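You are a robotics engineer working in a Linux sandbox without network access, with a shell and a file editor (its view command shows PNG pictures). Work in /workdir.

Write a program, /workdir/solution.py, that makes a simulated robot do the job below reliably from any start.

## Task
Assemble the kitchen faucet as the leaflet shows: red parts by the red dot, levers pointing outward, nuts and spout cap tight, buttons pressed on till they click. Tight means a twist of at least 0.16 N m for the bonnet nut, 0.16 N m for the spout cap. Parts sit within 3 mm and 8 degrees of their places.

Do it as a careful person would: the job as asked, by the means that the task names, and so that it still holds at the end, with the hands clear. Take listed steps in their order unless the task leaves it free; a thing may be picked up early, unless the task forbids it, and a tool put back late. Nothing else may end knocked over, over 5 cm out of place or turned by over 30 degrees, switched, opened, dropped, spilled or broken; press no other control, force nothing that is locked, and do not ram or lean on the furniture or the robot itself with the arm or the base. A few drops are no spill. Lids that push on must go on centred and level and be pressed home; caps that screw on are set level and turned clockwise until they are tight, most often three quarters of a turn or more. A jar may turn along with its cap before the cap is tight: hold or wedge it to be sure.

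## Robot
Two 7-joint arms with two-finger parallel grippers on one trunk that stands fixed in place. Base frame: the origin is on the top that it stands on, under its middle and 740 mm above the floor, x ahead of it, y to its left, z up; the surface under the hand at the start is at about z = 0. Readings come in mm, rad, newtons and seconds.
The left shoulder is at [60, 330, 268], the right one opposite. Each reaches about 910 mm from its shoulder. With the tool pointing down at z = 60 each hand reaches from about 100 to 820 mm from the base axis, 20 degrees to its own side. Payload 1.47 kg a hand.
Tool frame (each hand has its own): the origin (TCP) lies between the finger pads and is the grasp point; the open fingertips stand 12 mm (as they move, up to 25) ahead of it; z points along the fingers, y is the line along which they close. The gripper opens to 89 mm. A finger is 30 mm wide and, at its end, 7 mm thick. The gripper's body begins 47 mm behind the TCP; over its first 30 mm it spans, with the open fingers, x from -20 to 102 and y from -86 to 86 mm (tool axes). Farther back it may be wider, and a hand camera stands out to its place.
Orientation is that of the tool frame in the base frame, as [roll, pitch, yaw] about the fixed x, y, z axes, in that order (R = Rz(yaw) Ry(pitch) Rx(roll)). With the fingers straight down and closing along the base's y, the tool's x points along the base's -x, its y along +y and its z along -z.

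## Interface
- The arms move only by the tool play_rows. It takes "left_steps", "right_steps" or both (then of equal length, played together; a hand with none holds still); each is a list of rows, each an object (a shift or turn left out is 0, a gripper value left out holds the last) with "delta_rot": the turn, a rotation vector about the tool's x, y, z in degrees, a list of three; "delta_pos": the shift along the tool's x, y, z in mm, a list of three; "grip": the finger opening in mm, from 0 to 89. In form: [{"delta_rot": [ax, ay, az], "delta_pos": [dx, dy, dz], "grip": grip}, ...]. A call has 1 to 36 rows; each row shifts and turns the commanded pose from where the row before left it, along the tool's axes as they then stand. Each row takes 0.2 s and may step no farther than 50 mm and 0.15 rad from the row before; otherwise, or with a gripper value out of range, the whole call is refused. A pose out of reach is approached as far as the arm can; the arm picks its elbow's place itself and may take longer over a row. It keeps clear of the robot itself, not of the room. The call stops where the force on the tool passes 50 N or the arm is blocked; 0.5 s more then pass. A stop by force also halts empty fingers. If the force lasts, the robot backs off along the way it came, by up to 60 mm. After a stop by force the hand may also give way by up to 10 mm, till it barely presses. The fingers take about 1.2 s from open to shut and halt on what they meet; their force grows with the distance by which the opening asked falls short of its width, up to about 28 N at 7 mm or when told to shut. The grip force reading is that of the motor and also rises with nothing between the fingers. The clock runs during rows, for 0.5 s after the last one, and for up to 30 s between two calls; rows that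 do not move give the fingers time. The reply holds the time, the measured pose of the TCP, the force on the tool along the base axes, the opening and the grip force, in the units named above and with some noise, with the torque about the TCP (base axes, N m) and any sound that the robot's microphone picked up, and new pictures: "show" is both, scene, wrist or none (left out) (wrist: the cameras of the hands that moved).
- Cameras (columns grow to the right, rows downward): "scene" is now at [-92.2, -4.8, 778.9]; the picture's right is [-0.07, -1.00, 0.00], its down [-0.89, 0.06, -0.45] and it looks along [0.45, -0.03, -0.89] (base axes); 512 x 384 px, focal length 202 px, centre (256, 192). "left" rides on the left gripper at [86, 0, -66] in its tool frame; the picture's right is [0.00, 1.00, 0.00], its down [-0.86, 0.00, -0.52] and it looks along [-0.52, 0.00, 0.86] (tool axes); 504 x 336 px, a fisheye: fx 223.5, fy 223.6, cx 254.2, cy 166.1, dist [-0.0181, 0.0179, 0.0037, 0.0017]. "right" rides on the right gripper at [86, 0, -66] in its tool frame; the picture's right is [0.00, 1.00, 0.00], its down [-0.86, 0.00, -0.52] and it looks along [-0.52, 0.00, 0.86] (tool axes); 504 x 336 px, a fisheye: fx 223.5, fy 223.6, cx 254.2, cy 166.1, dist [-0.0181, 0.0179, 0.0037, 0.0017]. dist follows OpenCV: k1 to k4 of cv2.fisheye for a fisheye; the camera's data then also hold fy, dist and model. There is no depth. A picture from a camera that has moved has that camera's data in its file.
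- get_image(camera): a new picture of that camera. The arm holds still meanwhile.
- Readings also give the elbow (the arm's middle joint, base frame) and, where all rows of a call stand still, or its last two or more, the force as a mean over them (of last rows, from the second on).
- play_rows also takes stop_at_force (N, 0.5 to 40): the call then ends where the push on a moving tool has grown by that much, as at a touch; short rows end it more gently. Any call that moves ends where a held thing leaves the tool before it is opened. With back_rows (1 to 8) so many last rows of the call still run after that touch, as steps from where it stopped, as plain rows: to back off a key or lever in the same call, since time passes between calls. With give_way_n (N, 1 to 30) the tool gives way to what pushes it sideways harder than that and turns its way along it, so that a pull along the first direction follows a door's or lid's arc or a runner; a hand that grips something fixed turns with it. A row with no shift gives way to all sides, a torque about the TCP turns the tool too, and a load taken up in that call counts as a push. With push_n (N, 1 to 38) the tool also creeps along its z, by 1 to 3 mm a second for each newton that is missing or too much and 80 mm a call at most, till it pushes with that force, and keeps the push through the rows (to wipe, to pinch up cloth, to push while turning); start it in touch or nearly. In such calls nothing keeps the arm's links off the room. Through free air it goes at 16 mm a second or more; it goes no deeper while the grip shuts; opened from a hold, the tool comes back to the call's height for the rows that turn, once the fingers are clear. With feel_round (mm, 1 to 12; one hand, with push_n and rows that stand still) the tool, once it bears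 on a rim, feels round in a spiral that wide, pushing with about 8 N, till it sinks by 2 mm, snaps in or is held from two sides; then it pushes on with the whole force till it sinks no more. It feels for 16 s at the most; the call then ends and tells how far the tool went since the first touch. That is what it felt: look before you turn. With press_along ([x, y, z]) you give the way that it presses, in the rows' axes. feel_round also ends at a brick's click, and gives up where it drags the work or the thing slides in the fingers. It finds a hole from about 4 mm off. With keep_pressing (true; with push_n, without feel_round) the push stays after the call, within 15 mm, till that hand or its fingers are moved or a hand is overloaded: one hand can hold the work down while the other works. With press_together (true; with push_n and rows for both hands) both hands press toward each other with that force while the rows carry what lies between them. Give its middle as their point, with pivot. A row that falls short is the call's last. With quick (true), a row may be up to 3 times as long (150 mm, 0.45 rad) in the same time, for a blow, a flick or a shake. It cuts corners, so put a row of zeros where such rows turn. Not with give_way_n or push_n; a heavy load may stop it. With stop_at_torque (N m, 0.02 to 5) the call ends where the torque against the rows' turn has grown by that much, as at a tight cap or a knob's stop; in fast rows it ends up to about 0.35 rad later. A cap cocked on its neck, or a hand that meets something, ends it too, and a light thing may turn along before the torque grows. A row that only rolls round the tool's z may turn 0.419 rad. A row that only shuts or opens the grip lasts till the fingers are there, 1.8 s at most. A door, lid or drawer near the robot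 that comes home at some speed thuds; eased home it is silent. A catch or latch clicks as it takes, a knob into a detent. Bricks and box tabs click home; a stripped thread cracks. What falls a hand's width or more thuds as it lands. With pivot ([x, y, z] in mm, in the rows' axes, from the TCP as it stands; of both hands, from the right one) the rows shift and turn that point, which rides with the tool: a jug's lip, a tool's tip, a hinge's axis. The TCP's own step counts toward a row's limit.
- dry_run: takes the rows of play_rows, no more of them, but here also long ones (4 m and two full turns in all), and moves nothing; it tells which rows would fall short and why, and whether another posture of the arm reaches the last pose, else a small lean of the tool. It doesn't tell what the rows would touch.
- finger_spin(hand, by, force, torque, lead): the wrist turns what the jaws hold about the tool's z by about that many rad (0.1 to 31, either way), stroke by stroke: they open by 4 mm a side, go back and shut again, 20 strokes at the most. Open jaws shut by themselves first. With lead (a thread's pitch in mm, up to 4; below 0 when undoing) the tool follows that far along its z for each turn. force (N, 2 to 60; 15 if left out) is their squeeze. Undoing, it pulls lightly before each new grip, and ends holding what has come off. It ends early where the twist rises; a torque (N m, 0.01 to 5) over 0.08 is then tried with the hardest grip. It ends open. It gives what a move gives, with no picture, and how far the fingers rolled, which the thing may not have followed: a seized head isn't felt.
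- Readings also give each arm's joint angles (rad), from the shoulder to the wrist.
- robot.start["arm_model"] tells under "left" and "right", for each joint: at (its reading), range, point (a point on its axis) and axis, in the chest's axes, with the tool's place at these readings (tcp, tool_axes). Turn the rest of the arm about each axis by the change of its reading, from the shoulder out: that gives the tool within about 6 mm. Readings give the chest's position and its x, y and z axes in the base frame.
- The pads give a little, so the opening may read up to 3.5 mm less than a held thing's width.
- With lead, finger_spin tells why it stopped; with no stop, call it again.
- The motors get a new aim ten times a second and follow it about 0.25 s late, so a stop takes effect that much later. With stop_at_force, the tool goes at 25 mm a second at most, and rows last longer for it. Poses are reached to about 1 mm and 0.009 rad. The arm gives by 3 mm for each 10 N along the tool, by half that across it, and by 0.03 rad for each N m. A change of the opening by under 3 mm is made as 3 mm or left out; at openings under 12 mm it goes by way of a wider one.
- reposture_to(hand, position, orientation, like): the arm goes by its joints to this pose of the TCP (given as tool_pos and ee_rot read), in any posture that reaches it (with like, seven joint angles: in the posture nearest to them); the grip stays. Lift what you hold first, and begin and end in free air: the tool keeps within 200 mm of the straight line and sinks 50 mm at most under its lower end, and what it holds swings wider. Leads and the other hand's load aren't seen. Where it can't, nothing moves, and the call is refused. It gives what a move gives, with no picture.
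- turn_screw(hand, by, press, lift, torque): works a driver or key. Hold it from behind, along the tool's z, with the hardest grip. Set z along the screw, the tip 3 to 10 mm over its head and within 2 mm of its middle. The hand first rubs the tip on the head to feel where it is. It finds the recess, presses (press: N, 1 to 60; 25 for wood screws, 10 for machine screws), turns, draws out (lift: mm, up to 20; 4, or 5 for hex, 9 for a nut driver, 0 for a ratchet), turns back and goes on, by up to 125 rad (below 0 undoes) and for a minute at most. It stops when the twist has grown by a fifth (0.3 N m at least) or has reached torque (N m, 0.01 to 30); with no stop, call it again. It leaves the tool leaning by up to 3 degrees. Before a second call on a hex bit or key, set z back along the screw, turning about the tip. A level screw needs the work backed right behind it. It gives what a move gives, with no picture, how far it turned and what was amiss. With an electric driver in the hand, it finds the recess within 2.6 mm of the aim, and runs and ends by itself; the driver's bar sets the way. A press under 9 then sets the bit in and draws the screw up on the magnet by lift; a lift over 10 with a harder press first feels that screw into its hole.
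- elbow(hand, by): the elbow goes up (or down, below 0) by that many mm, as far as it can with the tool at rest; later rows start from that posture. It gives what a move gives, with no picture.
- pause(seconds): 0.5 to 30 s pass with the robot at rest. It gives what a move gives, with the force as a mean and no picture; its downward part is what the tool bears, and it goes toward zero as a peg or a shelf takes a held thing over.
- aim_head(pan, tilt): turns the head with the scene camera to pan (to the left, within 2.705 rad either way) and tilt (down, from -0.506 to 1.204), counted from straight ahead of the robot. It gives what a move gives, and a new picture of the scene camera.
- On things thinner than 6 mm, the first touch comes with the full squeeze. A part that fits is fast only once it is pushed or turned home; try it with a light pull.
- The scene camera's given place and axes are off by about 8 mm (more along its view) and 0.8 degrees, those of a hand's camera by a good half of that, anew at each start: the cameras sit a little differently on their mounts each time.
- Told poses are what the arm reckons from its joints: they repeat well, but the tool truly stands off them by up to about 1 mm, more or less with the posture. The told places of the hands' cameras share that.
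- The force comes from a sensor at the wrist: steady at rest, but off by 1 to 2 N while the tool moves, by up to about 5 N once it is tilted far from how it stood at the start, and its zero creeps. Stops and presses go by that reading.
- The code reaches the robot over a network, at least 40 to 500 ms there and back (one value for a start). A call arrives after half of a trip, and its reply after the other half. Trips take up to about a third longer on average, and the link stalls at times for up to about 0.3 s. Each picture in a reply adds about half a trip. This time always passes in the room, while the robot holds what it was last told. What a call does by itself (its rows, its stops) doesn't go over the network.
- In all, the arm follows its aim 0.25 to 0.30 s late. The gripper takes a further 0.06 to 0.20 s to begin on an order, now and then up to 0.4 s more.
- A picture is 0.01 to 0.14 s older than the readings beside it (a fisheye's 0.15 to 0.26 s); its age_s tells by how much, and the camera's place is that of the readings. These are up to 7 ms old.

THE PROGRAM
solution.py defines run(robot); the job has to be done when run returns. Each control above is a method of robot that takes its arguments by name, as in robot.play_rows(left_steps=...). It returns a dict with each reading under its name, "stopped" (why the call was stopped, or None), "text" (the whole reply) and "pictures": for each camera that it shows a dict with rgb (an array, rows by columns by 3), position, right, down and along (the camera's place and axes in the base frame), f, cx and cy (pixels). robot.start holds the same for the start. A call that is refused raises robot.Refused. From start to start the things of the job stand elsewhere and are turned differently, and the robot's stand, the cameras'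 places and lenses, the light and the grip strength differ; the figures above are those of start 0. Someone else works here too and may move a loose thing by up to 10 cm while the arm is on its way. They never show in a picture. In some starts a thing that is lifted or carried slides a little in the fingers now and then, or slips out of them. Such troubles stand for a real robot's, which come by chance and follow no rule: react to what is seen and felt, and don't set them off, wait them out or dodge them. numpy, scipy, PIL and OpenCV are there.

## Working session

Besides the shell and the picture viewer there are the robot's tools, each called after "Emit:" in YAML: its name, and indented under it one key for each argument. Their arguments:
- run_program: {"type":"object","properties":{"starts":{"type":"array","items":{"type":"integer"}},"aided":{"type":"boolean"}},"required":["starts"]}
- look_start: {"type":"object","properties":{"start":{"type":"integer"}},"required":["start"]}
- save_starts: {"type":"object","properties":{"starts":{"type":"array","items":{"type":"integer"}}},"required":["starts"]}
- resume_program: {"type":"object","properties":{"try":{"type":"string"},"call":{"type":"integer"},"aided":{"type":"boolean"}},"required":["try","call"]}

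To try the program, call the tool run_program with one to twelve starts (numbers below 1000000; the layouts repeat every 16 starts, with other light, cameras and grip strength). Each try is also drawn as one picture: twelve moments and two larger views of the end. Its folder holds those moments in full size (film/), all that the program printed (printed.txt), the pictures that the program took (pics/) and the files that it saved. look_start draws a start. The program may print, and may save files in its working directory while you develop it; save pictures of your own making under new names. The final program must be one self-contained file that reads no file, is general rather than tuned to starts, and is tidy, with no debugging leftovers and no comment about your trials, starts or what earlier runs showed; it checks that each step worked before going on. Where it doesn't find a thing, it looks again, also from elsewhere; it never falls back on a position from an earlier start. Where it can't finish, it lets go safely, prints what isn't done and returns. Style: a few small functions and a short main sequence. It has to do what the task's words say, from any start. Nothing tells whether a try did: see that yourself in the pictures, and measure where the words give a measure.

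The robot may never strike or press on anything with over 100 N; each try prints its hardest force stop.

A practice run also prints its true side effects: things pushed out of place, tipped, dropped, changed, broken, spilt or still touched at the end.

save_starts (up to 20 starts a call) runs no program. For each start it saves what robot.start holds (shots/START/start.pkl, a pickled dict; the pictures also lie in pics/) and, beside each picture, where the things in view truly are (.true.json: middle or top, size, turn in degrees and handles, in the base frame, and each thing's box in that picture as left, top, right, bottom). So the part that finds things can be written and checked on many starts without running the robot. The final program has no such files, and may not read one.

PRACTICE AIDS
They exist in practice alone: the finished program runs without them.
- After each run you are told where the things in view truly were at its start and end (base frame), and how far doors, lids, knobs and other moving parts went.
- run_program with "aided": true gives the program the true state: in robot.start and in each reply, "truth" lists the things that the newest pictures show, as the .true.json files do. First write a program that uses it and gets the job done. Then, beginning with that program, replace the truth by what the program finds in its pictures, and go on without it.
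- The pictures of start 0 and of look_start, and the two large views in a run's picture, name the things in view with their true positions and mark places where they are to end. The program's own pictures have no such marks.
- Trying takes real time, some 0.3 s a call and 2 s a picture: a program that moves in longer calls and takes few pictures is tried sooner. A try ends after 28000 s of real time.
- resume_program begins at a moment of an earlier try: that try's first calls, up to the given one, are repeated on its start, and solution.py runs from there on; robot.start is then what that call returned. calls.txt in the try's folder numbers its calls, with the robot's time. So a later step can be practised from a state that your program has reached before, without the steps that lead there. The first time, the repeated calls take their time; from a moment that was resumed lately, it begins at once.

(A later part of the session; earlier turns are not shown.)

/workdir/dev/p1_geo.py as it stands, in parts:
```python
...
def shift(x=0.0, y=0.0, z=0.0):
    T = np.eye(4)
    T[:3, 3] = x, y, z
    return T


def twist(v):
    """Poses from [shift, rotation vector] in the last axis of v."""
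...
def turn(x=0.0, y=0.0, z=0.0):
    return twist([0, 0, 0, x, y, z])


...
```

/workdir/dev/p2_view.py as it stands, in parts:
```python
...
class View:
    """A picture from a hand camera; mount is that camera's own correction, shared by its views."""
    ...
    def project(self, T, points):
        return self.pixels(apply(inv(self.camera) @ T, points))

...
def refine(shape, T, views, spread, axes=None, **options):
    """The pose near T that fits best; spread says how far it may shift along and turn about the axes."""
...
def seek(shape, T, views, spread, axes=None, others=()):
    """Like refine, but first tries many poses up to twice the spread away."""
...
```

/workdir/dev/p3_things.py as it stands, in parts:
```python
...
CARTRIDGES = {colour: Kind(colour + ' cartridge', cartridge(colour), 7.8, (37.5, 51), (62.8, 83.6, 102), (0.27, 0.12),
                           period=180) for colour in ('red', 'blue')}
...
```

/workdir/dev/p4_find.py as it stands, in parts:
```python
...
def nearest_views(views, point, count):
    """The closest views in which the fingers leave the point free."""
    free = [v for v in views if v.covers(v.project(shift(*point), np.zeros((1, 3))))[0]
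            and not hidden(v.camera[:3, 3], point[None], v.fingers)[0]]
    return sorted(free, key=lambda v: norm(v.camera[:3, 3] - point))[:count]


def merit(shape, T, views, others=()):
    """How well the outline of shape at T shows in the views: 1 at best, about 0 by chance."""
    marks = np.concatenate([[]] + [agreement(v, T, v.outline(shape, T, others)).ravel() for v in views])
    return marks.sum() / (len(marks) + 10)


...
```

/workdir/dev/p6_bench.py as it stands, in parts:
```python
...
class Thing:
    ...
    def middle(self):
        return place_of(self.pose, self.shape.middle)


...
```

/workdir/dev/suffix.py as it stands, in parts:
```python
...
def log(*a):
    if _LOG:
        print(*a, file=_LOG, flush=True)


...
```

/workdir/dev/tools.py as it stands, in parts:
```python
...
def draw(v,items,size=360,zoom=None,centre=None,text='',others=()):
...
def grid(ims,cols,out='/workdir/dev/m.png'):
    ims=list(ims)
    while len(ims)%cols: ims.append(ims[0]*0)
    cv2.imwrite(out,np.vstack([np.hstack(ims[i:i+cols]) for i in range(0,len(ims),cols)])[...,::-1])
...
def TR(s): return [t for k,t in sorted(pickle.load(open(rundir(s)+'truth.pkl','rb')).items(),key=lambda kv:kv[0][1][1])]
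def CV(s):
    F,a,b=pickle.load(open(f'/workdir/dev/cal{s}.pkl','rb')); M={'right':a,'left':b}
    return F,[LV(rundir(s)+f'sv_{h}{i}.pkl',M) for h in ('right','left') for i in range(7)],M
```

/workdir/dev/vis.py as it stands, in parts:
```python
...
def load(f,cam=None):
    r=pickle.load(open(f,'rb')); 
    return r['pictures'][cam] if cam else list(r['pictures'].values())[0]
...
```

```bash
cd /workdir; cut -c1-260 runs/020_start0/log.txt | head -150
```

```text
#2 t=8 L travel>clear_way_for>park 36  p=[ 91.3 697.2 384.9] yaw=86 F=[ 0.   0.1 -0.1] Tz=-0.01 g=88.8 
#3 t=9 L travel>clear_way_for>park 3  p=[ 91.5 697.2 339.6] yaw=85 F=[0.2 0.2 0. ] Tz=0.0 g=88.8 
#5 t=17 R survey>travel 36  p=[ 236.6 -542.3  362.4] yaw=-41 F=[ 0.  -0.2 -0.1] Tz=0.03 g=88.8 
#6 t=19 R survey>travel 6  p=[ 215.7 -552.7  257.5] yaw=-55 F=[ 0.   0.  -0.3] Tz=0.03 g=88.8 
#7 t=20 R survey>look 1 {'show': 'wrist'} p=[ 215.7 -552.5  257.9] yaw=-55 F=[-0.2 -0.3 -0.2] Tz=0.04 g=88.8 
#9 t=23 R survey>travel 10  p=[ 425.9 -542.6  257.8] yaw=-30 F=[-0.1 -0.5 -0.2] Tz=0.05 g=88.8 
#10 t=24 R survey>look 1 {'show': 'wrist'} p=[ 425.6 -542.6  257.8] yaw=-30 F=[-0.1 -0.2  0. ] Tz=0.04 g=88.8 
#12 t=27 R survey>travel 11  p=[ 300.4 -351.9  256.6] yaw=-5 F=[-0.1 -0.3 -0.3] Tz=0.04 g=88.8 
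#13 t=28 R survey>look 1 {'show': 'wrist'} p=[ 300.5 -352.   256.7] yaw=-5 F=[-0.2 -0.4 -0.4] Tz=0.04 g=88.8 
#15 t=31 R survey>travel 8  p=[ 440.  -296.1  258.5] yaw=5 F=[-0.2 -0.1 -0.3] Tz=0.02 g=88.8 
#16 t=32 R survey>look 1 {'show': 'wrist'} p=[ 439.9 -296.2  258.6] yaw=5 F=[-0.2 -0.2 -0.5] Tz=0.03 g=88.8 
#18 t=35 R survey>travel 10  p=[405.  -89.1 258.8] yaw=35 F=[-0.1 -0.2 -0.1] Tz=0.02 g=88.8 
#19 t=36 R survey>look 1 {'show': 'wrist'} p=[405.1 -89.4 258.9] yaw=35 F=[ 0.  -0.6 -0.2] Tz=0.03 g=88.8 
#21 t=38 R survey>travel 8  p=[ 274.9 -181.   258.2] yaw=35 F=[-0.4 -0.2 -0.2] Tz=0.0 g=88.8 
#22 t=39 R survey>look 1 {'show': 'wrist'} p=[ 275.1 -180.9  258.4] yaw=35 F=[-0.2 -0.2 -0.3] Tz=0.0 g=88.8 
#24 t=42 R survey>travel 9  p=[197.  -73.3 257.9] yaw=62 F=[-0.3 -0.2  0. ] Tz=-0.01 g=88.8 
#25 t=43 R survey>look 1 {'show': 'wrist'} p=[197.1 -73.5 257.9] yaw=62 F=[-0.2 -0.1  0. ] Tz=-0.02 g=88.8 
#27 t=51 R travel>clear_way_for>park 34  p=[  95.  -698.8  339.9] yaw=-85 F=[0.1 0.2 0. ] Tz=-0.01 g=88.8 
#29 t=54 L survey>travel 14  p=[214.9 551.5 257.6] yaw=55 F=[-0.1 -0.4  0.5] Tz=0.02 g=88.8 
#30 t=55 L survey>look 1 {'show': 'wrist'} p=[214.7 551.3 257.7] yaw=55 F=[ 0.1 -0.1  0.1] Tz=0.02 g=88.8 
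#32 t=58 L survey>travel 10  p=[424.6 540.2 258.2] yaw=30 F=[ 0.1 -0.2  0. ] Tz=0.03 g=88.8 
#33 t=59 L survey>look 1 {'show': 'wrist'} p=[424.4 540.2 258.3] yaw=30 F=[ 0.  -0.2  0.1] Tz=0.03 g=88.8 
#35 t=62 L survey>travel 11  p=[301.  350.4 257.9] yaw=5 F=[-0.1 -0.1  0.1] Tz=0.03 g=88.8 
#36 t=63 L survey>look 1 {'show': 'wrist'} p=[301.1 350.5 258.1] yaw=5 F=[ 0.1  0.  -0.2] Tz=0.03 g=88.8 
#38 t=66 L survey>travel 8  p=[440.  295.7 258.4] yaw=-5 F=[-0.2 -0.3 -0.3] Tz=0.04 g=88.8 
#39 t=67 L survey>look 1 {'show': 'wrist'} p=[439.9 295.7 258.4] yaw=-5 F=[-0.2 -0.2 -0.3] Tz=0.03 g=88.8 
#41 t=70 L survey>travel 10  p=[405.   87.6 258.3] yaw=-35 F=[ 0.2  0.  -0.2] Tz=0.01 g=88.8 
#42 t=71 L survey>look 1 {'show': 'wrist'} p=[405.1  87.8 258.3] yaw=-35 F=[ 0.1  0.  -0.1] Tz=0.02 g=88.8 
#44 t=73 L survey>travel 8  p=[274.9 179.6 258.3] yaw=-35 F=[ 0.1  0.1 -0.1] Tz=0.01 g=88.8 
#45 t=74 L survey>look 1 {'show': 'wrist'} p=[274.9 179.5 258.3] yaw=-35 F=[ 0.2 -0.1 -0.2] Tz=0.02 g=88.8 
#47 t=77 L survey>travel 9  p=[196.6  72.1 258.1] yaw=-62 F=[-0.1  0.  -0.2] Tz=0.02 g=88.8 
#48 t=78 L survey>look 1 {'show': 'wrist'} p=[196.7  72.2 258.1] yaw=-62 F=[-0.1 -0.2 -0.3] Tz=0.03 g=88.8 
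  = find_faucet [5.7s] [399.6 -49.3   0.    0.    0.   -0. ]
  = find_fixtures [6.2s] [array([557.6, -46.5,   7. ]), array([419.7, 240.9,  -0. ]), array([ 449.5, -309.5,    0. ])]
#50 t=94 L study_faucet>travel 23  p=[399.3  -1.1 174.5] yaw=-164 F=[-0.3 -0.4 -0.3] Tz=0.0 g=88.8 
#51 t=95 L study_faucet>look 1 {'show': 'wrist'} p=[399.4  -0.4 174.6] yaw=-164 F=[-0.2 -0.2 -0.1] Tz=0.0 g=88.8 
#53 t=99 L study_faucet>travel 14  p=[ 399.1 -100.1  174.8] yaw=-92 F=[-0.1  0.  -0.2] Tz=-0.02 g=88.8 
#54 t=100 L study_faucet>look 1 {'show': 'wrist'} p=[ 399.2 -100.   174.9] yaw=-92 F=[-0.2  0.  -0.2] Tz=-0.01 g=88.8 
#56 t=104 L study_faucet>travel 15  p=[400.4   0.5 174.1] yaw=-4 F=[ 0.   0.  -0.1] Tz=-0.01 g=88.8 
#57 t=105 L study_faucet>look 1 {'show': 'wrist'} p=[400.3   0.4 174.1] yaw=-4 F=[ 0.   0.  -0.2] Tz=-0.01 g=88.8 
#59 t=108 L study_faucet>travel 14  p=[399.1 -99.9 175.4] yaw=69 F=[-0.2  0.  -0.2] Tz=-0.01 g=88.8 
#60 t=109 L study_faucet>look 1 {'show': 'wrist'} p=[399.1 -99.7 175.4] yaw=68 F=[-0.3  0.  -0.3] Tz=-0.01 g=88.8 
#62 t=118 L travel>clear_way_for>park 36  p=[178.  698.  340.4] yaw=83 F=[ 0.   0.2 -0.2] Tz=-0.01 g=88.8 
#63 t=120 L travel>clear_way_for>park 5  p=[ 94.5 698.  341.2] yaw=85 F=[0.6 0.1 0.1] Tz=0.0 g=88.8 
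#65 t=128 R study_faucet>travel 35  p=[398.8   1.2 177. ] yaw=-76 F=[ 0.3  0.1 -0.2] Tz=0.0 g=88.8 
#66 t=129 R study_faucet>look 1 {'show': 'wrist'} p=[398.4   0.9 177.1] yaw=-76 F=[ 0.1  0.5 -0.4] Tz=-0.01 g=88.8 
#68 t=132 R study_faucet>travel 13  p=[ 400.  -100.1  174.5] yaw=-6 F=[ 0.1  0.2 -0.4] Tz=-0.01 g=88.8 
#69 t=133 R study_faucet>look 1 {'show': 'wrist'} p=[ 400.2 -100.   174.8] yaw=-6 F=[ 0.3  0.3 -0.1] Tz=0.0 g=88.8 
#71 t=138 R study_faucet>travel 16  p=[399.7  -0.2 174.9] yaw=84 F=[ 0.1  0.2 -0.2] Tz=0.0 g=88.8 
#72 t=138 R study_faucet>look 1 {'show': 'wrist'} p=[399.6  -0.3 174.9] yaw=84 F=[ 0.1  0.2 -0.1] Tz=0.0 g=88.8 
#74 t=142 R study_faucet>travel 13  p=[ 401.2 -100.2  174.5] yaw=154 F=[-0.1  0.4  0.1] Tz=0.0 g=88.8 
#75 t=143 R study_faucet>look 1 {'show': 'wrist'} p=[ 401.3 -100.1  174.6] yaw=154 F=[0.1 0.5 0.1] Tz=0.0 g=88.8 
  = study_faucet [2.8s] [399.7 -49.5   0.    0.    0.   -0. ] mounts [array([ 0.4, -1. , -3.1, -0.2, -0.2,  0.2]), array([ 0.2,  1.5, -3.4, -0.1, -0.2,  0.1])]
  = find_parts [26.9s] 
      ring at [341.7 344.3   4.6] yaw 0 lean 0 truth [342.0, 343.0, 5.0] yaw 91.0 tilt 0 err [-0.3  1.3 -0.4]
      diverter at [418.6 362.9  13.5] yaw 0 lean 0 
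      red button at [ 202.  -261.6    6.5] yaw 0 lean 0 truth [202.0, -262.0, 6.0] yaw 75.0 tilt 0 err [-0.   0.4  0.5]
      blue button at [ 178.1 -218.2    6.5] yaw 0 lean 0 truth [178.0, -219.0, 6.0] yaw -17.0 tilt 0 err [0.1 0.8 0.5]
      lever at [ 145.4 -168.4    7.8] yaw -169 lean 0 truth [145.0, -169.0, 8.0] yaw -169.0 tilt 0 err [ 0.4  0.6 -0.2]
      lever at [ 185.3 -108.9    7.8] yaw -4 lean 0 truth [186.0, -110.0, 8.0] yaw -4.0 tilt 0 err [-0.7  1.1 -0.2]
      nut at [172.3   4.5   7.6] yaw 32 lean 0 truth [173.0, 4.0, 8.0] yaw -149.0 tilt 0 err [-0.7  0.5 -0.4]
      nut at [298.6  65.6   7.6] yaw 25 lean 0 truth [299.0, 65.0, 8.0] yaw 24.0 tilt 0 err [-0.4  0.6 -0.4]
      spout at [ 374.2 -395.9   27.3] yaw 55 lean 15 truth [375.0, -396.0, 29.0] yaw 144.0 tilt 15 err [-0.8  0.1 -1.7]
      bell at [505.5 253.5  20. ] yaw 0 lean 0 truth [506.0, 253.0, 20.0] yaw 169.0 tilt 0 err [-0.5  0.5 -0. ]
      bell at [268.1 303.6  20. ] yaw 0 lean 0 truth [268.0, 302.0, 20.0] yaw 67.0 tilt 0 err [ 0.1  1.6 -0. ]
      cap at [ 338.4 -263.    16. ] yaw 0 lean 0 truth [339.0, -264.0, 16.0] yaw 27.0 tilt 0 err [-0.6  1.  -0. ]
      red cartridge at [476.1 135.8  30. ] yaw 41 lean 0 truth [476.0, 135.0, 30.0] yaw 133.0 tilt 0 err [ 0.1  0.8 -0. ]
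      blue cartridge at [488.8 -52.4  30. ] yaw -0 lean 0 truth [489.0, -53.0, 30.0] yaw -104.0 tilt 0 err [-0.2  0.6  0. ]
======== FIT red cartridge
#77 t=180 R approach>clear_way_for>park 36  p=[  94.8 -700.1  341.2] yaw=-85 F=[ 0.   0.3 -0.2] Tz=0.0 g=88.8 
#78 t=181 R approach>clear_way_for>park 2  p=[  95.  -700.1  341.2] yaw=-85 F=[ 0.2  0.2 -0.4] Tz=-0.01 g=88.8 
#81 t=191 L take>approach>travel 32  p=[474.2 134.9 108. ] yaw=11 F=[-0.3  0.3 -0.4] Tz=-0.01 g=25.9 
  = approach [1.2s] left polar [-25.  459.2  62.6  -0.    0.  216. ] part in tool [ 0.   0.  62.6]
#82 t=192 L take>sight>look 1 {'show': 'wrist'} p=[474.3 134.9 108.1] yaw=11 F=[ 0.   0.4 -0.4] Tz=-0.01 g=25.9 
  = sight [0.2s] red cartridge at [476.2 135.4  30. ] yaw 41 lean 0 truth [476.0, 135.0, 30.0] yaw 133.0 tilt 0 err [ 0.2  0.4 -0. ] merit 0.58
#83 t=193 L fetch>take>move 1  p=[476.  134.3  95. ] yaw=11 F=[ 0.2  0.1 -0.2] Tz=-0.01 g=25.9 
#84 t=195 L fetch>take>move 7 {'stop_at_force': 8} p=[475.9 135.3  62.2] yaw=11 F=[ 0.   0.4 -0.1] Tz=0.0 g=25.9 
#85 t=196 L take>close_on>grip 1  p=[475.9 135.4  62.2] yaw=11 F=[-0.1  0.3 -0.2] Tz=-0.01 g=10.0 
#86 t=198 L take>close_on>grip 1  p=[475.9 135.4  62.2] yaw=11 F=[-0.3  0.3 -0.2] Tz=-0.01 g=21.9 
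#87 t=200 L take>close_on>move 6  p=[476.4 135.6  62.4] yaw=-29 F=[-0.2  0.6 -0.2] Tz=0.0 g=21.9 
#88 t=201 L take>close_on>grip 1  p=[476.4 135.5  62.3] yaw=-29 F=[-0.1  0.4 -0.2] Tz=-0.01 g=9.7 
#89 t=202 L take>close_on>grip 1  p=[476.4 135.5  62.3] yaw=-29 F=[-0.1  0.3 -0.3] Tz=-0.01 g=21.3 
#90 t=204 L take>close_on>move 6  p=[476.  135.4  61.9] yaw=11 F=[-0.1  0.4 -0.2] Tz=-0.01 g=21.3 
#91 t=206 L take>close_on>grip 1  p=[476.1 135.5  61.9] yaw=11 F=[ 0.   0.4 -0.3] Tz=-0.01 g=10.0 
#92 t=207 L take>close_on>grip 1  p=[476.1 135.5  61.9] yaw=11 F=[ 0.   0.5 -0.2] Tz=0.0 g=21.9 
#93 t=209 L take>close_on>move 6  p=[476.4 135.7  62.1] yaw=-29 F=[ 0.   0.5 -0.3] Tz=-0.01 g=21.9 
#94 t=210 R grip 1  p=[  94.9 -700.2  341.2] yaw=-85 F=[0.  0.4 0. ] Tz=0.0 g=88.8 
#95 t=211 R move 3  p=[  94.9 -700.2  381.2] yaw=-85 F=[ 0.  -0.1  0.1] Tz=-0.01 g=88.8 
#96 t=212 L grip 1  p=[476.2 135.7  62.1] yaw=-29 F=[ 0.1  0.3 -0.1] Tz=-0.01 g=36.7 
#97 t=214 L move 3  p=[476.3 135.2 101.9] yaw=-29 F=[ 0.   0.3 -0.2] Tz=-0.01 g=36.7 
#99 t=221 L travel>clear_way_for>park 32  p=[ 93.  698.6 340.3] yaw=85 F=[-0.1  0.4 -0.2] Tz=0.0 g=36.7 
#101 t=225 R survey>travel 15  p=[ 217.5 -553.7  258.6] yaw=-55 F=[ 0.   0.  -0.3] Tz=0.03 g=88.8 
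#102 t=226 R survey>look 1 {'show': 'wrist'} p=[ 217.4 -553.6  258.5] yaw=-55 F=[0.1 0.1 0. ] Tz=0.02 g=88.8 
#104 t=229 R survey>travel 10  p=[ 425.8 -539.7  257.8] yaw=-30 F=[-0.6 -0.2 -0.5] Tz=0.05 g=88.8 
#105 t=230 R survey>look 1 {'show': 'wrist'} p=[ 425.5 -539.9  257.9] yaw=-30 F=[-0.5 -0.4 -0.3] Tz=0.06 g=88.8 
#107 t=233 R survey>travel 11  p=[ 300.7 -352.4  257.6] yaw=-5 F=[-0.5 -0.3 -0.2] Tz=0.04 g=88.8 
#108 t=234 R survey>look 1 {'show': 'wrist'} p=[ 300.8 -352.4  257.7] yaw=-5 F=[-0.3 -0.1 -0.4] Tz=0.03 g=88.8 
#110 t=236 R survey>travel 8  p=[ 440.7 -296.8  258. ] yaw=5 F=[-0.4 -0.5 -0.3] Tz=0.04 g=88.8 
#111 t=237 R survey>look 1 {'show': 'wrist'} p=[ 440.8 -296.8  258. ] yaw=5 F=[-0.1 -0.3  0. ] Tz=0.03 g=88.8 
#113 t=240 R survey>travel 10  p=[404.7 -89.1 259.1] yaw=35 F=[-0.5 -0.1  0.1] Tz=-0.02 g=88.8 
#114 t=241 R survey>look 1 {'show': 'wrist'} p=[404.7 -89.4 259. ] yaw=35 F=[-0.3 -0.2  0.1] Tz=0.0 g=88.8 
#116 t=244 R survey>travel 8  p=[ 275.  -180.1  258.6] yaw=35 F=[-0.3  0.  -0.1] Tz=-0.01 g=88.8 
#117 t=245 R survey>look 1 {'show': 'wrist'} p=[ 275.  -180.2  257.6] yaw=35 F=[-0.4 -0.1  0.1] Tz=-0.01 g=88.8 
#119 t=248 R survey>travel 9  p=[198.2 -72.8 258.2] yaw=62 F=[-0.1 -0.1  0.1] Tz=-0.02 g=88.8 
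#120 t=248 R survey>look 1 {'show': 'wrist'} p=[198.4 -72.9 258.3] yaw=62 F=[-0.4 -0.3  0. ] Tz=-0.02 g=88.8 
#122 t=256 R travel>clear_way_for>park 34  p=[  91.3 -699.4  339.5] yaw=-85 F=[ 0.1  0.3 -0.3] Tz=-0.01 g=88.8 
#124 t=261 L survey>travel 14  p=[216.  552.8 258.1] yaw=55 F=[-0.2  0.6 -0.2] Tz=-0.01 g=88.8 
#125 t=262 L survey>look 1 {'show': 'wrist'} p=[216.6 552.3 258. ] yaw=55 F=[ 0.   0.5 -0.1] Tz=0.0 g=88.8 
#127 t=265 L survey>travel 10  p=[425.1 541.5 257.6] yaw=30 F=[-0.1  0.5 -0.2] Tz=-0.01 g=88.8 
#128 t=266 L survey>look 1 {'show': 'wrist'} p=[425.  541.5 257.6] yaw=30 F=[-0.1  0.7 -0.1] Tz=-0.01 g=88.8 
#130 t=269 L survey>travel 11  p=[299.5 350.8 258.3] yaw=5 F=[ 0.2  0.7 -0.3] Tz=-0.02 g=88.8 
#131 t=270 L survey>look 1 {'show': 'wrist'} p=[299.7 350.9 258.4] yaw=5 F=[ 0.2  0.6 -0.1] Tz=-0.01 g=88.8 
#133 t=272 L survey>travel 8  p=[440.6 295.5 258.5] yaw=-5 F=[ 0.1  0.6 -0.3] Tz=-0.01 g=88.8 
#134 t=273 L survey>look 1 {'show': 'wrist'} p=[440.5 295.4 258.6] yaw=-5 F=[ 0.1  0.6 -0.2] Tz=-0.01 g=88.8 
#136 t=276 L survey>travel 10  p=[405.   87.6 258.5] yaw=-35 F=[ 0.   0.9 -0.1] Tz=-0.01 g=88.8 
#137 t=277 L survey>look 1 {'show': 'wrist'} p=[404.9  87.4 258.4] yaw=-35 F=[ 0.   0.7 -0.3] Tz=-0.01 g=88.8 
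#139 t=280 L survey>travel 8  p=[274.7 180.  258.1] yaw=-35 F=[ 0.2  0.9 -0.3] Tz=-0.03 g=88.8 
#140 t=281 L survey>look 1 {'show': 'wrist'} p=[274.7 180.  258.1] yaw=-35 F=[ 0.   0.9 -0.1] Tz=-0.03 g=88.8 
#142 t=284 L survey>travel 9  p=[196.8  71.9 257.2] yaw=-62 F=[-0.2  1.  -0.3] Tz=-0.01 g=88.8 
#143 t=284 L survey>look 1 {'show': 'wrist'} p=[196.9  72.  257.2] yaw=-62 F=[ 0.   1.  -0.2] Tz=-0.01 g=88.8 
  = find_fixtures [5.8s] [array([557.5, -46.7,   6.9]), array([420.1, 240.7,  -0. ]), array([ 449.3, -309.7,   -0. ])]
  = find_parts [22.6s] 
      ring at [341.7 344.2   4.6] yaw 0 lean 0 truth [342.0, 343.0, 5.0] yaw 91.0 tilt 0 err [-0.3  1.2 -0.4]
      diverter at [418.7 362.7  13.5] yaw 0 lean 0 truth [419.0, 362.0, 14.0] yaw -9.0 tilt 0 err [-0.3  0.7 -0.5]
      red button at [ 201.7 -261.6    6.5] yaw 0 lean 0 truth [202.0, -262.0, 6.0] yaw 75.0 tilt 0 err [-0.3  0.4  0.5]
      blue button at [ 178.  -218.1    6.5] yaw 0 lean 0 truth [178.0, -219.0, 6.0] yaw -17.0 tilt 0 err [-0.   0.9  0.5]
      lever at [ 145.2 -168.1    7.8] yaw -169 lean 0 truth [145.0, -169.0, 8.0] yaw -169.0 tilt 0 err [ 0.2  0.9 -0.2]
      lever at [ 185.2 -108.6    7.8] yaw -4 lean 0 truth [186.0, -110.0, 8.0] yaw -4.0 tilt 0 err [-0.8  1.4 -0.2]
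      nut at [172.5   4.6   7.6] yaw 33 lean 0 truth [173.0, 4.0, 8.0] yaw -149.0 tilt 0 err [-0.5  0.6 -0.4]
      nut at [298.6  65.6   7.6] yaw 24 lean 0 truth [299.0, 65.0, 8.0] yaw 24.0 tilt 0 err [-0.4  0.6 -0.4]
      spout at [ 374.2 -396.1   27.2] yaw 55 lean 15 truth [375.0, -396.0, 29.0] yaw 144.0 tilt 15 err [-0.8 -0.1 -1.8]
      bell at [505.3 253.4  20. ] yaw 0 lean 0 truth [506.0, 253.0, 20.0] yaw 169.0 tilt 0 err [-0.7  0.4 -0. ]
      bell at [268.  303.6  20. ] yaw 0 lean 0 truth [268.0, 302.0, 20.0] yaw 67.0 tilt 0 err [-0.   1.6 -0. ]
      cap at [ 338.3 -263.    16. ] yaw 0 lean 0 truth [339.0, -264.0, 16.0] yaw 27.0 tilt 0 err [-0.7  1.  -0. ]
      red cartridge at [476.3 135.5  30. ] yaw 144 lean 0 truth [476.0, 135.0, 30.0] yaw 133.0 tilt 0 err [0.3 0.5 0. ]
      blue cartridge at [489.  -52.4  30. ] yaw 146 lean 0 truth [489.0, -53.0, 30.0] yaw -104.0 tilt 0 err [-0.   0.6  0. ]
======== FIT red cartridge
#146 t=318 L take>approach>travel 16  p=[475.8 134.6 108. ] yaw=-36 F=[-0.3  0.8 -0.2] Tz=-0.01 g=25.9 
  = approach [0.9s] left polar [-25.  459.5  62.6   0.    0.  168.8] part in tool [ 0.   0.  62.6]
#147 t=319 L take>sight>look 1 {'show': 'wrist'} p=[475.6 134.2 108. ] yaw=-36 F=[-0.2  0.6 -0.2] Tz=-0.01 g=25.9 
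  = sight [0.2s] red cartridge at [476.3 135.3  30. ] yaw 144 lean 0 truth [476.0, 135.0, 30.0] yaw 133.0 tilt 0 err [0.3 0.3 0. ] merit 0.51
#148 t=320 L fetch>take>move 1  p=[476.9 135.2  94.9] yaw=-36 F=[-0.2  0.8 -0.2] Tz=-0.01 g=25.9 
#149 t=322 L fetch>take>move 7 {'stop_at_force': 8} p=[476.  134.2  62.8] yaw=-36 F=[-0.2  0.5 -0.3] Tz=-0.01 g=25.9 
#150 t=324 L take>close_on>grip 1  p=[476.  134.1  62.9] yaw=-36 F=[ 0.   0.7 -0.2] Tz=-0.01 g=8.1 
#151 t=325 L fetch>take>move 4  p=[476.5 134.  107.8] yaw=-36 F=[ 0.   0.5 -0.6] Tz=-0.01 g=8.1 
#152 t=326 L fetch>take>look 1 {'show': 'wrist'} p=[476.7 134.1 108. ] yaw=-36 F=[ 0.   0.4 -0.6] Tz=-0.01 g=8.1 
#153 t=327 L fit>fetch>look 1 {'show': 'wrist'} p=[476.6 134.1 108. ] yaw=-36 F=[-0.1  0.5 -0.4] Tz=-0.02 g=8.1 
  = check_hold [0.1s] held [ 0.1 -0.  62.9] lean 0.0 moved [-0.   0.3 -0.   0.   0.   0. ] merit 0.51 red cartridge at [476.1 134.7  75.2] yaw -127 lean 1 truth [476.0, 134.0, 75.0] yaw 145.0 tilt 0 err [0.1 0.7 0.2]
#155 t=331 L fit>insert>travel 12  p=[399.6  51.4 164.5] yaw=-90 F=[-0.1  0.5 -0.5] Tz=-0.01 g=8.1 
#156 t=332 L insert>aim>look 1 {'show': 'wrist'} p=[399.7  51.5 164.5] yaw=-90 F=[-0.1  0.7 -0.5] Tz=-0.01 g=8.1 
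```

```bash
cd /workdir; cat > dev/lg <<'EOF'
#!/bin/bash
# usage: lg run start [grep -v pattern]
cat /workdir/runs/$1_start$2/log.txt | grep -v -E "survey>|>park|study_faucet>" | cut -c1-${3:-230}
EOF
chmod +x dev/lg; dev/lg 020 0 | sed -n '/^#155/,$p' | grep -v '^      '; ls runs/020_start0/pics | grep -E "^0?(82|147|152|156)_"; ls runs/020_start0/pics | grep png | tr '\n' ' ' | cut -c1-900
```

```text
#155 t=331 L fit>insert>travel 12  p=[399.6  51.4 164.5] yaw=-90 F=[-0.1  0.5 -0.5] Tz=-0.01 g=8.1 
#156 t=332 L insert>aim>look 1 {'show': 'wrist'} p=[399.7  51.5 164.5] yaw=-90 F=[-0.1  0.7 -0.5] Tz=-0.01 g=8.1 
  = check_hold [0.1s] held [ 0.2 -0.  62.9] lean 0.1 moved [-0.   0.1 -0.   0.   0.   0. ] merit 0.44 red cartridge at [399.9  52.2 131.7] yaw 180 lean 0 truth [400.0, 51.0, 132.0] yaw 92.0 tilt 0 err [-0.1  1.2 -0.3]
#157 t=333 L insert>aim>move 1  p=[400.1  52.8 164.3] yaw=-90 F=[ 0.1  0.5 -0.6] Tz=-0.01 g=8.1 
#158 t=334 L insert>aim>look 1 {'show': 'wrist'} p=[400.   52.7 164.4] yaw=-90 F=[-0.1  0.5 -0.6] Tz=-0.01 g=8.1 
  = check_hold [0.1s] held [ 0.2 -0.  62.9] lean 0.1 moved [-0.  0.  0.  0.  0. -0.] merit 0.44 red cartridge at [400.   53.1 131.4] yaw 180 lean 0 truth [400.0, 52.0, 131.0] yaw 92.0 tilt 0 err [0.  1.1 0.4]
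  = aim [0.4s] goal [400.   53.  125.5] part [400.   52.9  62.6]
#159 t=335 L insert>lower>move 3 {'stop_at_force': 6} p=[399.9  52.5 150.7] yaw=-90 F=[ 0.1  0.4 -0.3] Tz=0.0 g=8.1 
#160 t=339 L insert>lower>move 12 {'stop_at_force': 6} p=[400.4  52.3 126.2] yaw=-90 F=[-0.2  0.7  0.4] Tz=-0.01 g=8.1 stopped in row 12 (left hand): the force on the tool changed by as much as was asked; the commanded pose now li
  = lower [0.0s] True above goal [ 0.5 -0.3  0.6]
#161 t=340 L fit>inspect>grip 1  p=[400.4  52.3 126.1] yaw=-90 F=[ 0.   0.5 -0.1] Tz=0.0 g=20.0 
#162 t=341 L fit>inspect>move 2  p=[399.8  52.9 156. ] yaw=-90 F=[-0.2  0.5 -0.3] Tz=-0.01 g=20.0 
#163 t=343 L fit>inspect>grip 1  p=[400.1  52.8 156.5] yaw=-90 F=[-0.1  0.6 -0.1] Tz=-0.01 g=70.5 
#164 t=344 L fit>inspect>look 1 {'show': 'wrist'} p=[400.1  52.8 156.5] yaw=-90 F=[ 0.   0.4 -0.1] Tz=-0.01 g=70.5 
  = inspect [0.2s] off seat [-0.4 -0.4 -1.2  0.   0.  -0. ] merit 0.53 red cartridge at [400.2  52.9  91.6] yaw 180 lean 0 truth [400.0, 52.0, 93.0] yaw 91.0 tilt 0 err [ 0.2  0.9 -1.4]
  = fit [1.9s] 
======== FIT blue cartridge
#169 t=363 R take>approach>travel 36  p=[490.6 -53.6 106.2] yaw=11 F=[-0.1  0.6  0.1] Tz=0.0 g=25.9 
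  = approach [2.4s] right polar [ 32.9 511.   62.6   0.    0.  158. ] part in tool [ 0.   0.  62.6]
#170 t=364 R take>sight>look 1 {'show': 'wrist'} p=[490.3 -53.7 106.1] yaw=11 F=[-0.2  0.5 -0.1] Tz=0.0 g=25.9 
  = sight [0.2s] blue cartridge at [488.7 -52.8  30. ] yaw 146 lean 0 truth [489.0, -53.0, 30.0] yaw -104.0 tilt 0 err [-0.3  0.2  0. ] merit 0.49
#171 t=365 R fetch>take>move 1  p=[488.7 -53.2  95.6] yaw=11 F=[-0.4  0.4 -0.2] Tz=0.0 g=25.9 
#172 t=367 R fetch>take>move 7 {'stop_at_force': 8} p=[489.  -53.2  63.2] yaw=11 F=[-0.1  0.5 -0.1] Tz=0.0 g=25.9 
#173 t=369 R take>close_on>grip 1  p=[488.9 -53.2  63. ] yaw=11 F=[-0.2  0.6 -0.2] Tz=0.0 g=10.0 
#174 t=370 R take>close_on>grip 1  p=[488.9 -53.2  63. ] yaw=11 F=[-0.1  0.3  0. ] Tz=0.0 g=21.6 
#175 t=372 R take>close_on>move 6  p=[489.4 -53.2  63.4] yaw=51 F=[ 0.   0.3 -0.5] Tz=0.0 g=21.6 
#176 t=373 R take>close_on>grip 1  p=[489.3 -53.1  63.2] yaw=51 F=[-0.5  0.4 -0.3] Tz=0.0 g=10.0 
#177 t=374 R take>close_on>grip 1  p=[489.3 -53.1  63.2] yaw=51 F=[-0.1  0.5 -0.1] Tz=0.0 g=21.6 
#178 t=376 R take>close_on>move 5  p=[489.3 -53.2  63.4] yaw=11 F=[-0.2  0.5 -0.2] Tz=0.01 g=21.6 
#179 t=378 R take>close_on>grip 1  p=[489.4 -53.2  63.4] yaw=11 F=[-0.2  0.4 -0.5] Tz=0.0 g=10.0 
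#180 t=379 R take>close_on>grip 1  p=[489.4 -53.2  63.3] yaw=11 F=[-0.3  0.5 -0.3] Tz=0.0 g=21.6 
#181 t=381 R take>close_on>move 6  p=[488.9 -53.4  62.8] yaw=51 F=[-0.1  0.4 -0.4] Tz=0.0 g=21.6 
#182 t=382 R grip 1  p=[489.  -53.5  62.8] yaw=51 F=[-0.3  0.6 -0.1] Tz=0.0 g=36.5 
#183 t=384 R move 3  p=[488.8 -52.8 102.9] yaw=51 F=[-0.2  0.5 -0.1] Tz=0.0 g=36.5 
#184 t=385 L grip 1  p=[ 91.9 697.7 338.4] yaw=85 F=[-0.2  0.3 -0.2] Tz=-0.01 g=85.3 
#185 t=386 L move 3  p=[ 91.6 697.6 377.8] yaw=85 F=[-0.2  0.3 -0.3] Tz=-0.01 g=85.3 
  = find_fixtures [6.7s] [array([557.5, -46.6,   7. ]), array([420. , 240.7,  -0. ]), array([ 449.3, -309.8,    0. ])]
  = find_parts [25.5s] 
======== FIT blue cartridge
#236 t=500 R take>approach>travel 36  p=[488.7 -53.3 104.6] yaw=14 F=[-0.1  0.3  0.1] Tz=-0.01 g=25.7 
  = approach [2.3s] right polar [ 32.9 510.9  62.6   0.    0.  161. ] part in tool [ 0.  -0.  62.6]
#237 t=501 R take>sight>look 1 {'show': 'wrist'} p=[488.3 -53.4 105.1] yaw=14 F=[-0.2  0.7  0.2] Tz=-0.01 g=25.7 
  = sight [0.2s] blue cartridge at [488.8 -52.6  30. ] yaw -1 lean 0 truth [489.0, -53.0, 30.0] yaw -103.0 tilt 0 err [-0.2  0.4  0. ] merit 0.59
#238 t=503 R fetch>take>move 1  p=[489.9 -53.   95.2] yaw=14 F=[0.1 0.7 0. ] Tz=-0.02 g=25.7 
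#239 t=505 R fetch>take>move 7 {'stop_at_force': 8} p=[488.7 -53.3  62.5] yaw=14 F=[-0.3  0.4  0.2] Tz=-0.01 g=25.7 
#240 t=506 R take>close_on>grip 1  p=[488.7 -53.5  62.2] yaw=14 F=[-0.4  0.5  0. ] Tz=-0.01 g=10.0 
#241 t=508 R take>close_on>grip 1  p=[488.7 -53.5  62.2] yaw=14 F=[-0.3  0.3 -0.1] Tz=-0.01 g=21.6 
#242 t=509 R take>close_on>move 5  p=[488.5 -53.1  62.6] yaw=54 F=[-0.2  0.4 -0.1] Tz=0.0 g=21.6 
#243 t=511 R take>close_on>grip 1  p=[488.3 -53.   62.4] yaw=54 F=[-0.4  0.3  0. ] Tz=0.0 g=10.0 
#244 t=512 R take>close_on>grip 1  p=[488.3 -53.   62.4] yaw=54 F=[-0.4  0.5 -0.1] Tz=-0.01 g=21.6 
#245 t=514 R take>close_on>move 5  p=[488.6 -53.6  62.6] yaw=14 F=[0.1 0.2 0.6] Tz=-0.01 g=21.6 
#246 t=515 R take>close_on>grip 1  p=[488.6 -53.6  62. ] yaw=14 F=[-0.1  0.2  0. ] Tz=0.0 g=10.0 
#247 t=516 R take>close_on>grip 1  p=[488.6 -53.7  61.8] yaw=14 F=[-0.2  0.3  0.1] Tz=-0.01 g=21.6 
#248 t=518 R take>close_on>move 6  p=[488.3 -53.2  62.2] yaw=54 F=[-0.1  0.6 -0.1] Tz=-0.01 g=21.6 
#249 t=520 R grip 1  p=[489. -53.  62.] yaw=54 F=[-0.4  0.5  0. ] Tz=-0.01 g=36.7 
#250 t=521 R move 3  p=[488.7 -53.5 102.1] yaw=54 F=[-0.1  0.6  0. ] Tz=-0.01 g=36.7 
#251 t=522 L grip 1  p=[ 94.6 698.2 339.6] yaw=85 F=[-0.2  0.5  0. ] Tz=-0.01 g=88.8 
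#252 t=523 L move 3  p=[ 94.8 698.5 379.5] yaw=85 F=[-0.4  0.5  0. ] Tz=-0.02 g=88.8 
  = find_fixtures [6.9s] [array([557.3, -46.8,   7. ]), array([420. , 240.8,  -0. ]), array([ 449.4, -309.8,    0. ])]
  = find_parts [26.3s] 
======== FIT blue cartridge
#303 t=637 R take>approach>travel 36  p=[486.7 -50.1 109.2] yaw=12 F=[-0.7  0.4  0.3] Tz=-0.01 g=25.9 
  = approach [2.4s] right polar [ 32.9 511.1  62.6   0.    0.  158.9] part in tool [ 0.   0.  62.6]
#304 t=638 R take>sight>look 1 {'show': 'wrist'} p=[486.5 -50.2 108.5] yaw=12 F=[-0.3  0.2  0. ] Tz=-0.01 g=25.9 
  = sight [0.2s] blue cartridge at [488.8 -52.5  30. ] yaw 147 lean 0 truth [489.0, -53.0, 30.0] yaw -104.0 tilt 0 err [-0.2  0.5  0. ] merit 0.47
#305 t=639 R fetch>take>move 1  p=[489.3 -53.   95.5] yaw=12 F=[-0.5  0.3  0. ] Tz=-0.01 g=25.9 
#306 t=641 R fetch>take>move 7 {'stop_at_force': 8} p=[489.7 -53.4  63.2] yaw=12 F=[-0.2  0.3 -0.1] Tz=-0.01 g=25.9 
#307 t=643 R take>close_on>grip 1  p=[489.6 -53.4  63.1] yaw=12 F=[-0.3  0.1 -0.1] Tz=-0.01 g=10.0 
#308 t=644 R take>close_on>grip 1  p=[489.6 -53.4  63.1] yaw=12 F=[-0.3  0.2  0.1] Tz=-0.01 g=21.6 
#309 t=646 R take>close_on>move 6  p=[489.6 -52.7  62.9] yaw=52 F=[-0.5  0.3 -0.1] Tz=-0.01 g=21.6 
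#310 t=647 R take>close_on>grip 1  p=[489.6 -52.9  62.8] yaw=52 F=[-0.4  0.5 -0.2] Tz=-0.01 g=10.0 
#311 t=648 R take>close_on>grip 1  p=[489.6 -52.9  62.8] yaw=52 F=[-0.4  0.7 -0.4] Tz=-0.01 g=21.6 
#312 t=650 R take>close_on>move 5  p=[489.4 -52.9  62.6] yaw=12 F=[-0.4  0.3 -0.3] Tz=-0.01 g=21.6 
#313 t=652 R take>close_on>grip 1  p=[489.3 -52.8  62.5] yaw=12 F=[-0.6  0.3 -0.2] Tz=-0.01 g=10.0 
#314 t=653 R take>close_on>grip 1  p=[489.2 -52.8  62.5] yaw=12 F=[-0.6  0.3 -0.4] Tz=-0.01 g=21.6 
#315 t=654 R take>close_on>move 5  p=[489.1 -53.1  62.7] yaw=52 F=[-0.6  0.1 -0.5] Tz=-0.01 g=21.6 
#316 t=656 R grip 1  p=[488.9 -52.7  63.1] yaw=52 F=[-0.4  0.2 -0.3] Tz=-0.01 g=36.7 
#317 t=657 R move 3  p=[488.8 -52.9 102.3] yaw=52 F=[-0.5  0.2 -0.5] Tz=-0.01 g=36.7 
#318 t=658 L grip 1  p=[ 94.5 698.  341.8] yaw=85 F=[-0.4  0.4  0.4] Tz=-0.02 g=88.8 
#319 t=659 L move 3  p=[ 94.4 697.9 382.1] yaw=85 F=[-0.4  0.3  0.4] Tz=-0.01 g=88.8 
  = find_fixtures [7.1s] [array([557.4, -46.6,   6.9]), array([420.1, 240.7,  -0. ]), array([ 449.3, -309.7,   -0. ])]
  = find_parts [26.2s] 
#367 t=764 L park 34  p=[ 92.8 697.9 338.5] yaw=85 F=[-0.4  0.4  0.7] Tz=-0.01 g=88.8 
000_left.png 000_right.png 000_scene.png 009_right.png 013_right.png 016_right.png 020_right.png 024_right.png 027_right.png 031_right.png 037_left.png 041_left.png 044_left.png 048_left.png 052_left.png 055_left.png 059_left.png 064_left.png 067_left.png 071_left.png 075_left.png 083_right.png 086_right.png 090_right.png 093_right.png 102_left.png 126_right.png 129_right.png 132_right.png 135_right.png 139_right.png 142_right.png 145_right.png 151_left.png 154_left.png 157_left.png 161_left.png 164_left.png 167_left.png 170_left.png 176_left.png 181_left.png 182_left.png 186_left.png 188_left.png 194_left.png 201_right.png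 223_right.png 226_right.png 229_right.png 232_right.png 235_right.png 238_right.png 242_right.png 247_left.png 250_left.png 253_left.png 257_left.png 260_left.png 263_left.png 266_left.png 273_right.png 294_right.png 297_right.png 301_right.png 304_right.png 307_right
```

```bash
cd /workdir; head -20 runs/020_start0/calls.txt; wc -l runs/020_start0/calls.txt; du -sh runs/020_start0; cat > dev/rp.py <<'EOF'
"""replay helpers"""
from tools import *
def REC(run,s):
    out=[]; f=open(f'/workdir/runs/{run:03d}_start{s}/rec.pkl','rb')
    while True:
        try: e=pickle.load(f)
        except Exception: return out
        if not isinstance(e[2],str): out.append(e)
def RV(rec,n,M):
    r=rec[n][2]; h,p=[(h,p) for h,p in r['pictures'].items() if h!='scene'][0]
    v=View({**p,'rgb':cv2.imdecode(p['rgb'],1)},M[h],r[h+'_finger_gap']); v.hand=h; v.reply=r; v.n=n; return v
def TRU(rec,n,word): return [t for t in rec[n][2].get('truth',[]) if word in t['name']]
EOF
cat > dev/t17.py <<'EOF'
from rp import *
rec=REC(20,0); M={'right':twist([0.4,-1,-3.1,-.2,-.2,.2]),'left':twist([.2,1.5,-3.4,-.1,-.2,.1])}
ims=[]
for n,col,w in (82,'red','hot c'),(147,'red','hot c'),(170,'blue','cold c'),(237,'blue','cold c'),(304,'blue','cold c'):
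    v=RV(rec,n,M); t=TRU(rec,n,w)[0]; S=CARTRIDGES[col].shape
    T0=seek(S,shift(*t['centre'][:2]),[v],[1,1,0,0,0,0]); out=[]
    for d in range(0,180,10):
        T=refine(S,T0@turn(z=t['yaw']+90+d),[v],[.5,.5,0,0,0,0],reaches=(2,1.5)); out.append(merit(S,T,[v]))
    print(n,np.int32(np.array(out)*100))
    ims+= [draw(v,[(S,T0@turn(z=t['yaw']+90))],300),draw(v,[],300,zoom=4,centre=v.project(T0,S.middle[None])[0])]
grid(ims[0::2]+ims[1::2],5)
for s in range(16):
    F,V,M=CV(s)
    for t in TR(s):
        if 'cartridge' in t['name'] and t['tilt']<5:
            S=CARTRIDGES['red' if 'hot' in t['name'] else 'blue'].shape; vs=nearest_views(V,np.array(t['centre']),5)
            T0=refine(S,shift(*t['centre'][:2]),vs,[1,1,0,0,0,0])
            out=np.array([merit(S,T0@turn(z=t['yaw']+90+d),vs) for d in range(0,180,10)])
            print(s,out.argmax()*10,np.int32(out*100))
EOF
cd dev; python3 t17.py
```

```text
1 0.2 s dry_run
2 8.1 s play_rows
3 9.4 s play_rows
4 9.6 s dry_run
5 17.4 s play_rows
6 19.4 s play_rows
7 20.3 s play_rows
8 20.5 s dry_run
9 23.2 s play_rows
10 24.2 s play_rows
11 24.4 s dry_run
12 27.4 s play_rows
13 28.5 s play_rows
14 28.7 s dry_run
15 31.0 s play_rows
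16 31.9 s play_rows
17 32.2 s dry_run
18 34.9 s play_rows
19 35.8 s play_rows
20 36.1 s dry_run
367 runs/020_start0/calls.txt
48M	runs/020_start0
82 [57 56 53 51 50 52 54 57 54 54 55 53 52 51 52 54 57 58]
147 [54 55 52 48 45 45 45 49 51 52 51 52 51 46 45 44 47 49]
170 [60 62 60 55 50 47 47 49 52 57 59 59 55 50 47 47 48 54]
237 [56 59 56 52 49 46 46 49 51 53 54 57 50 48 46 47 49 53]
304 [56 58 56 52 47 44 46 47 48 53 54 55 52 47 45 45 46 49]
0 20 [41 43 44 43 40 37 37 38 39 41 43 44 41 40 38 37 38 39]
0 0 [45 45 43 43 43 42 43 44 43 44 44 43 43 42 41 42 44 44]
1 20 [53 55 55 53 50 50 49 50 50 51 53 55 53 50 49 49 50 51]
1 10 [44 44 42 42 41 40 40 41 42 42 42 41 40 39 39 40 42 43]
2 80 [44 44 42 40 43 43 43 45 46 45 43 42 42 42 43 43 44 45]
2 0 [46 45 45 44 42 41 41 42 43 44 43 43 42 41 42 43 44 45]
3 160 [47 45 45 46 47 48 48 48 46 44 44 45 45 46 48 48 49 48]
3 160 [41 39 38 36 36 37 40 41 40 40 38 37 37 36 36 40 41 41]
4 90 [50 50 50 50 47 47 48 48 49 51 50 50 51 48 48 48 47 49]
4 0 [49 48 43 39 38 39 41 43 45 47 47 45 41 38 37 39 42 46]
5 0 [40 40 40 39 39 37 37 37 38 38 39 39 39 39 38 37 37 39]
5 0 [50 48 46 44 43 43 44 46 47 48 47 46 44 43 43 45 47 48]
6 30 [41 42 43 45 43 40 39 38 38 41 42 43 43 41 40 38 38 38]
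6 0 [40 39 36 35 35 36 37 39 38 38 36 35 36 36 37 39 40 39]
7 170 [44 43 43 42 42 42 42 43 43 42 43 43 41 40 42 42 43 44]
7 170 [49 48 47 46 44 44 46 47 48 47 46 46 46 46 46 47 48 49]
8 10 [49 50 50 48 48 47 47 47 46 47 49 49 49 49 48 48 48 48]
8 20 [34 36 38 37 35 33 32 32 33 35 35 37 37 36 34 32 32 32]
9 20 [37 39 40 40 40 37 36 35 35 36 36 38 39 39 37 36 35 36]
9 170 [45 43 42 42 41 42 43 45 44 43 43 41 42 42 42 43 45 45]
10 0 [51 49 47 47 48 47 48 48 49 50 49 48 47 47 47 48 49 50]
10 130 [35 35 34 34 34 33 34 35 34 34 34 34 35 36 34 35 35 34]
11 0 [49 48 45 44 43 43 46 49 49 49 48 46 46 44 45 47 48 49]
11 20 [32 33 33 33 33 33 32 32 32 32 33 33 33 33 33 32 33 32]
12 120 [41 42 42 42 41 40 41 40 40 40 41 43 43 42 41 40 39 40]
12 160 [46 46 44 44 46 46 47 47 47 47 46 45 45 47 46 48 48 48]
13 40 [47 46 47 47 48 47 45 45 47 48 47 48 48 47 46 46 46 46]
13 170 [40 41 41 40 41 41 40 39 40 40 40 40 39 39 40 40 40 41]
14 30 [32 31 33 33 33 32 32 33 32 31 31 32 33 33 31 31 31 31]
14 10 [38 38 37 34 31 31 30 32 33 36 36 35 32 30 30 30 32 35]
15 0 [48 47 45 43 41 41 42 44 45 46 45 43 42 41 41 42 45 47]
15 0 [45 45 42 40 39 39 40 44 45 44 44 43 41 40 39 41 44 45]
```

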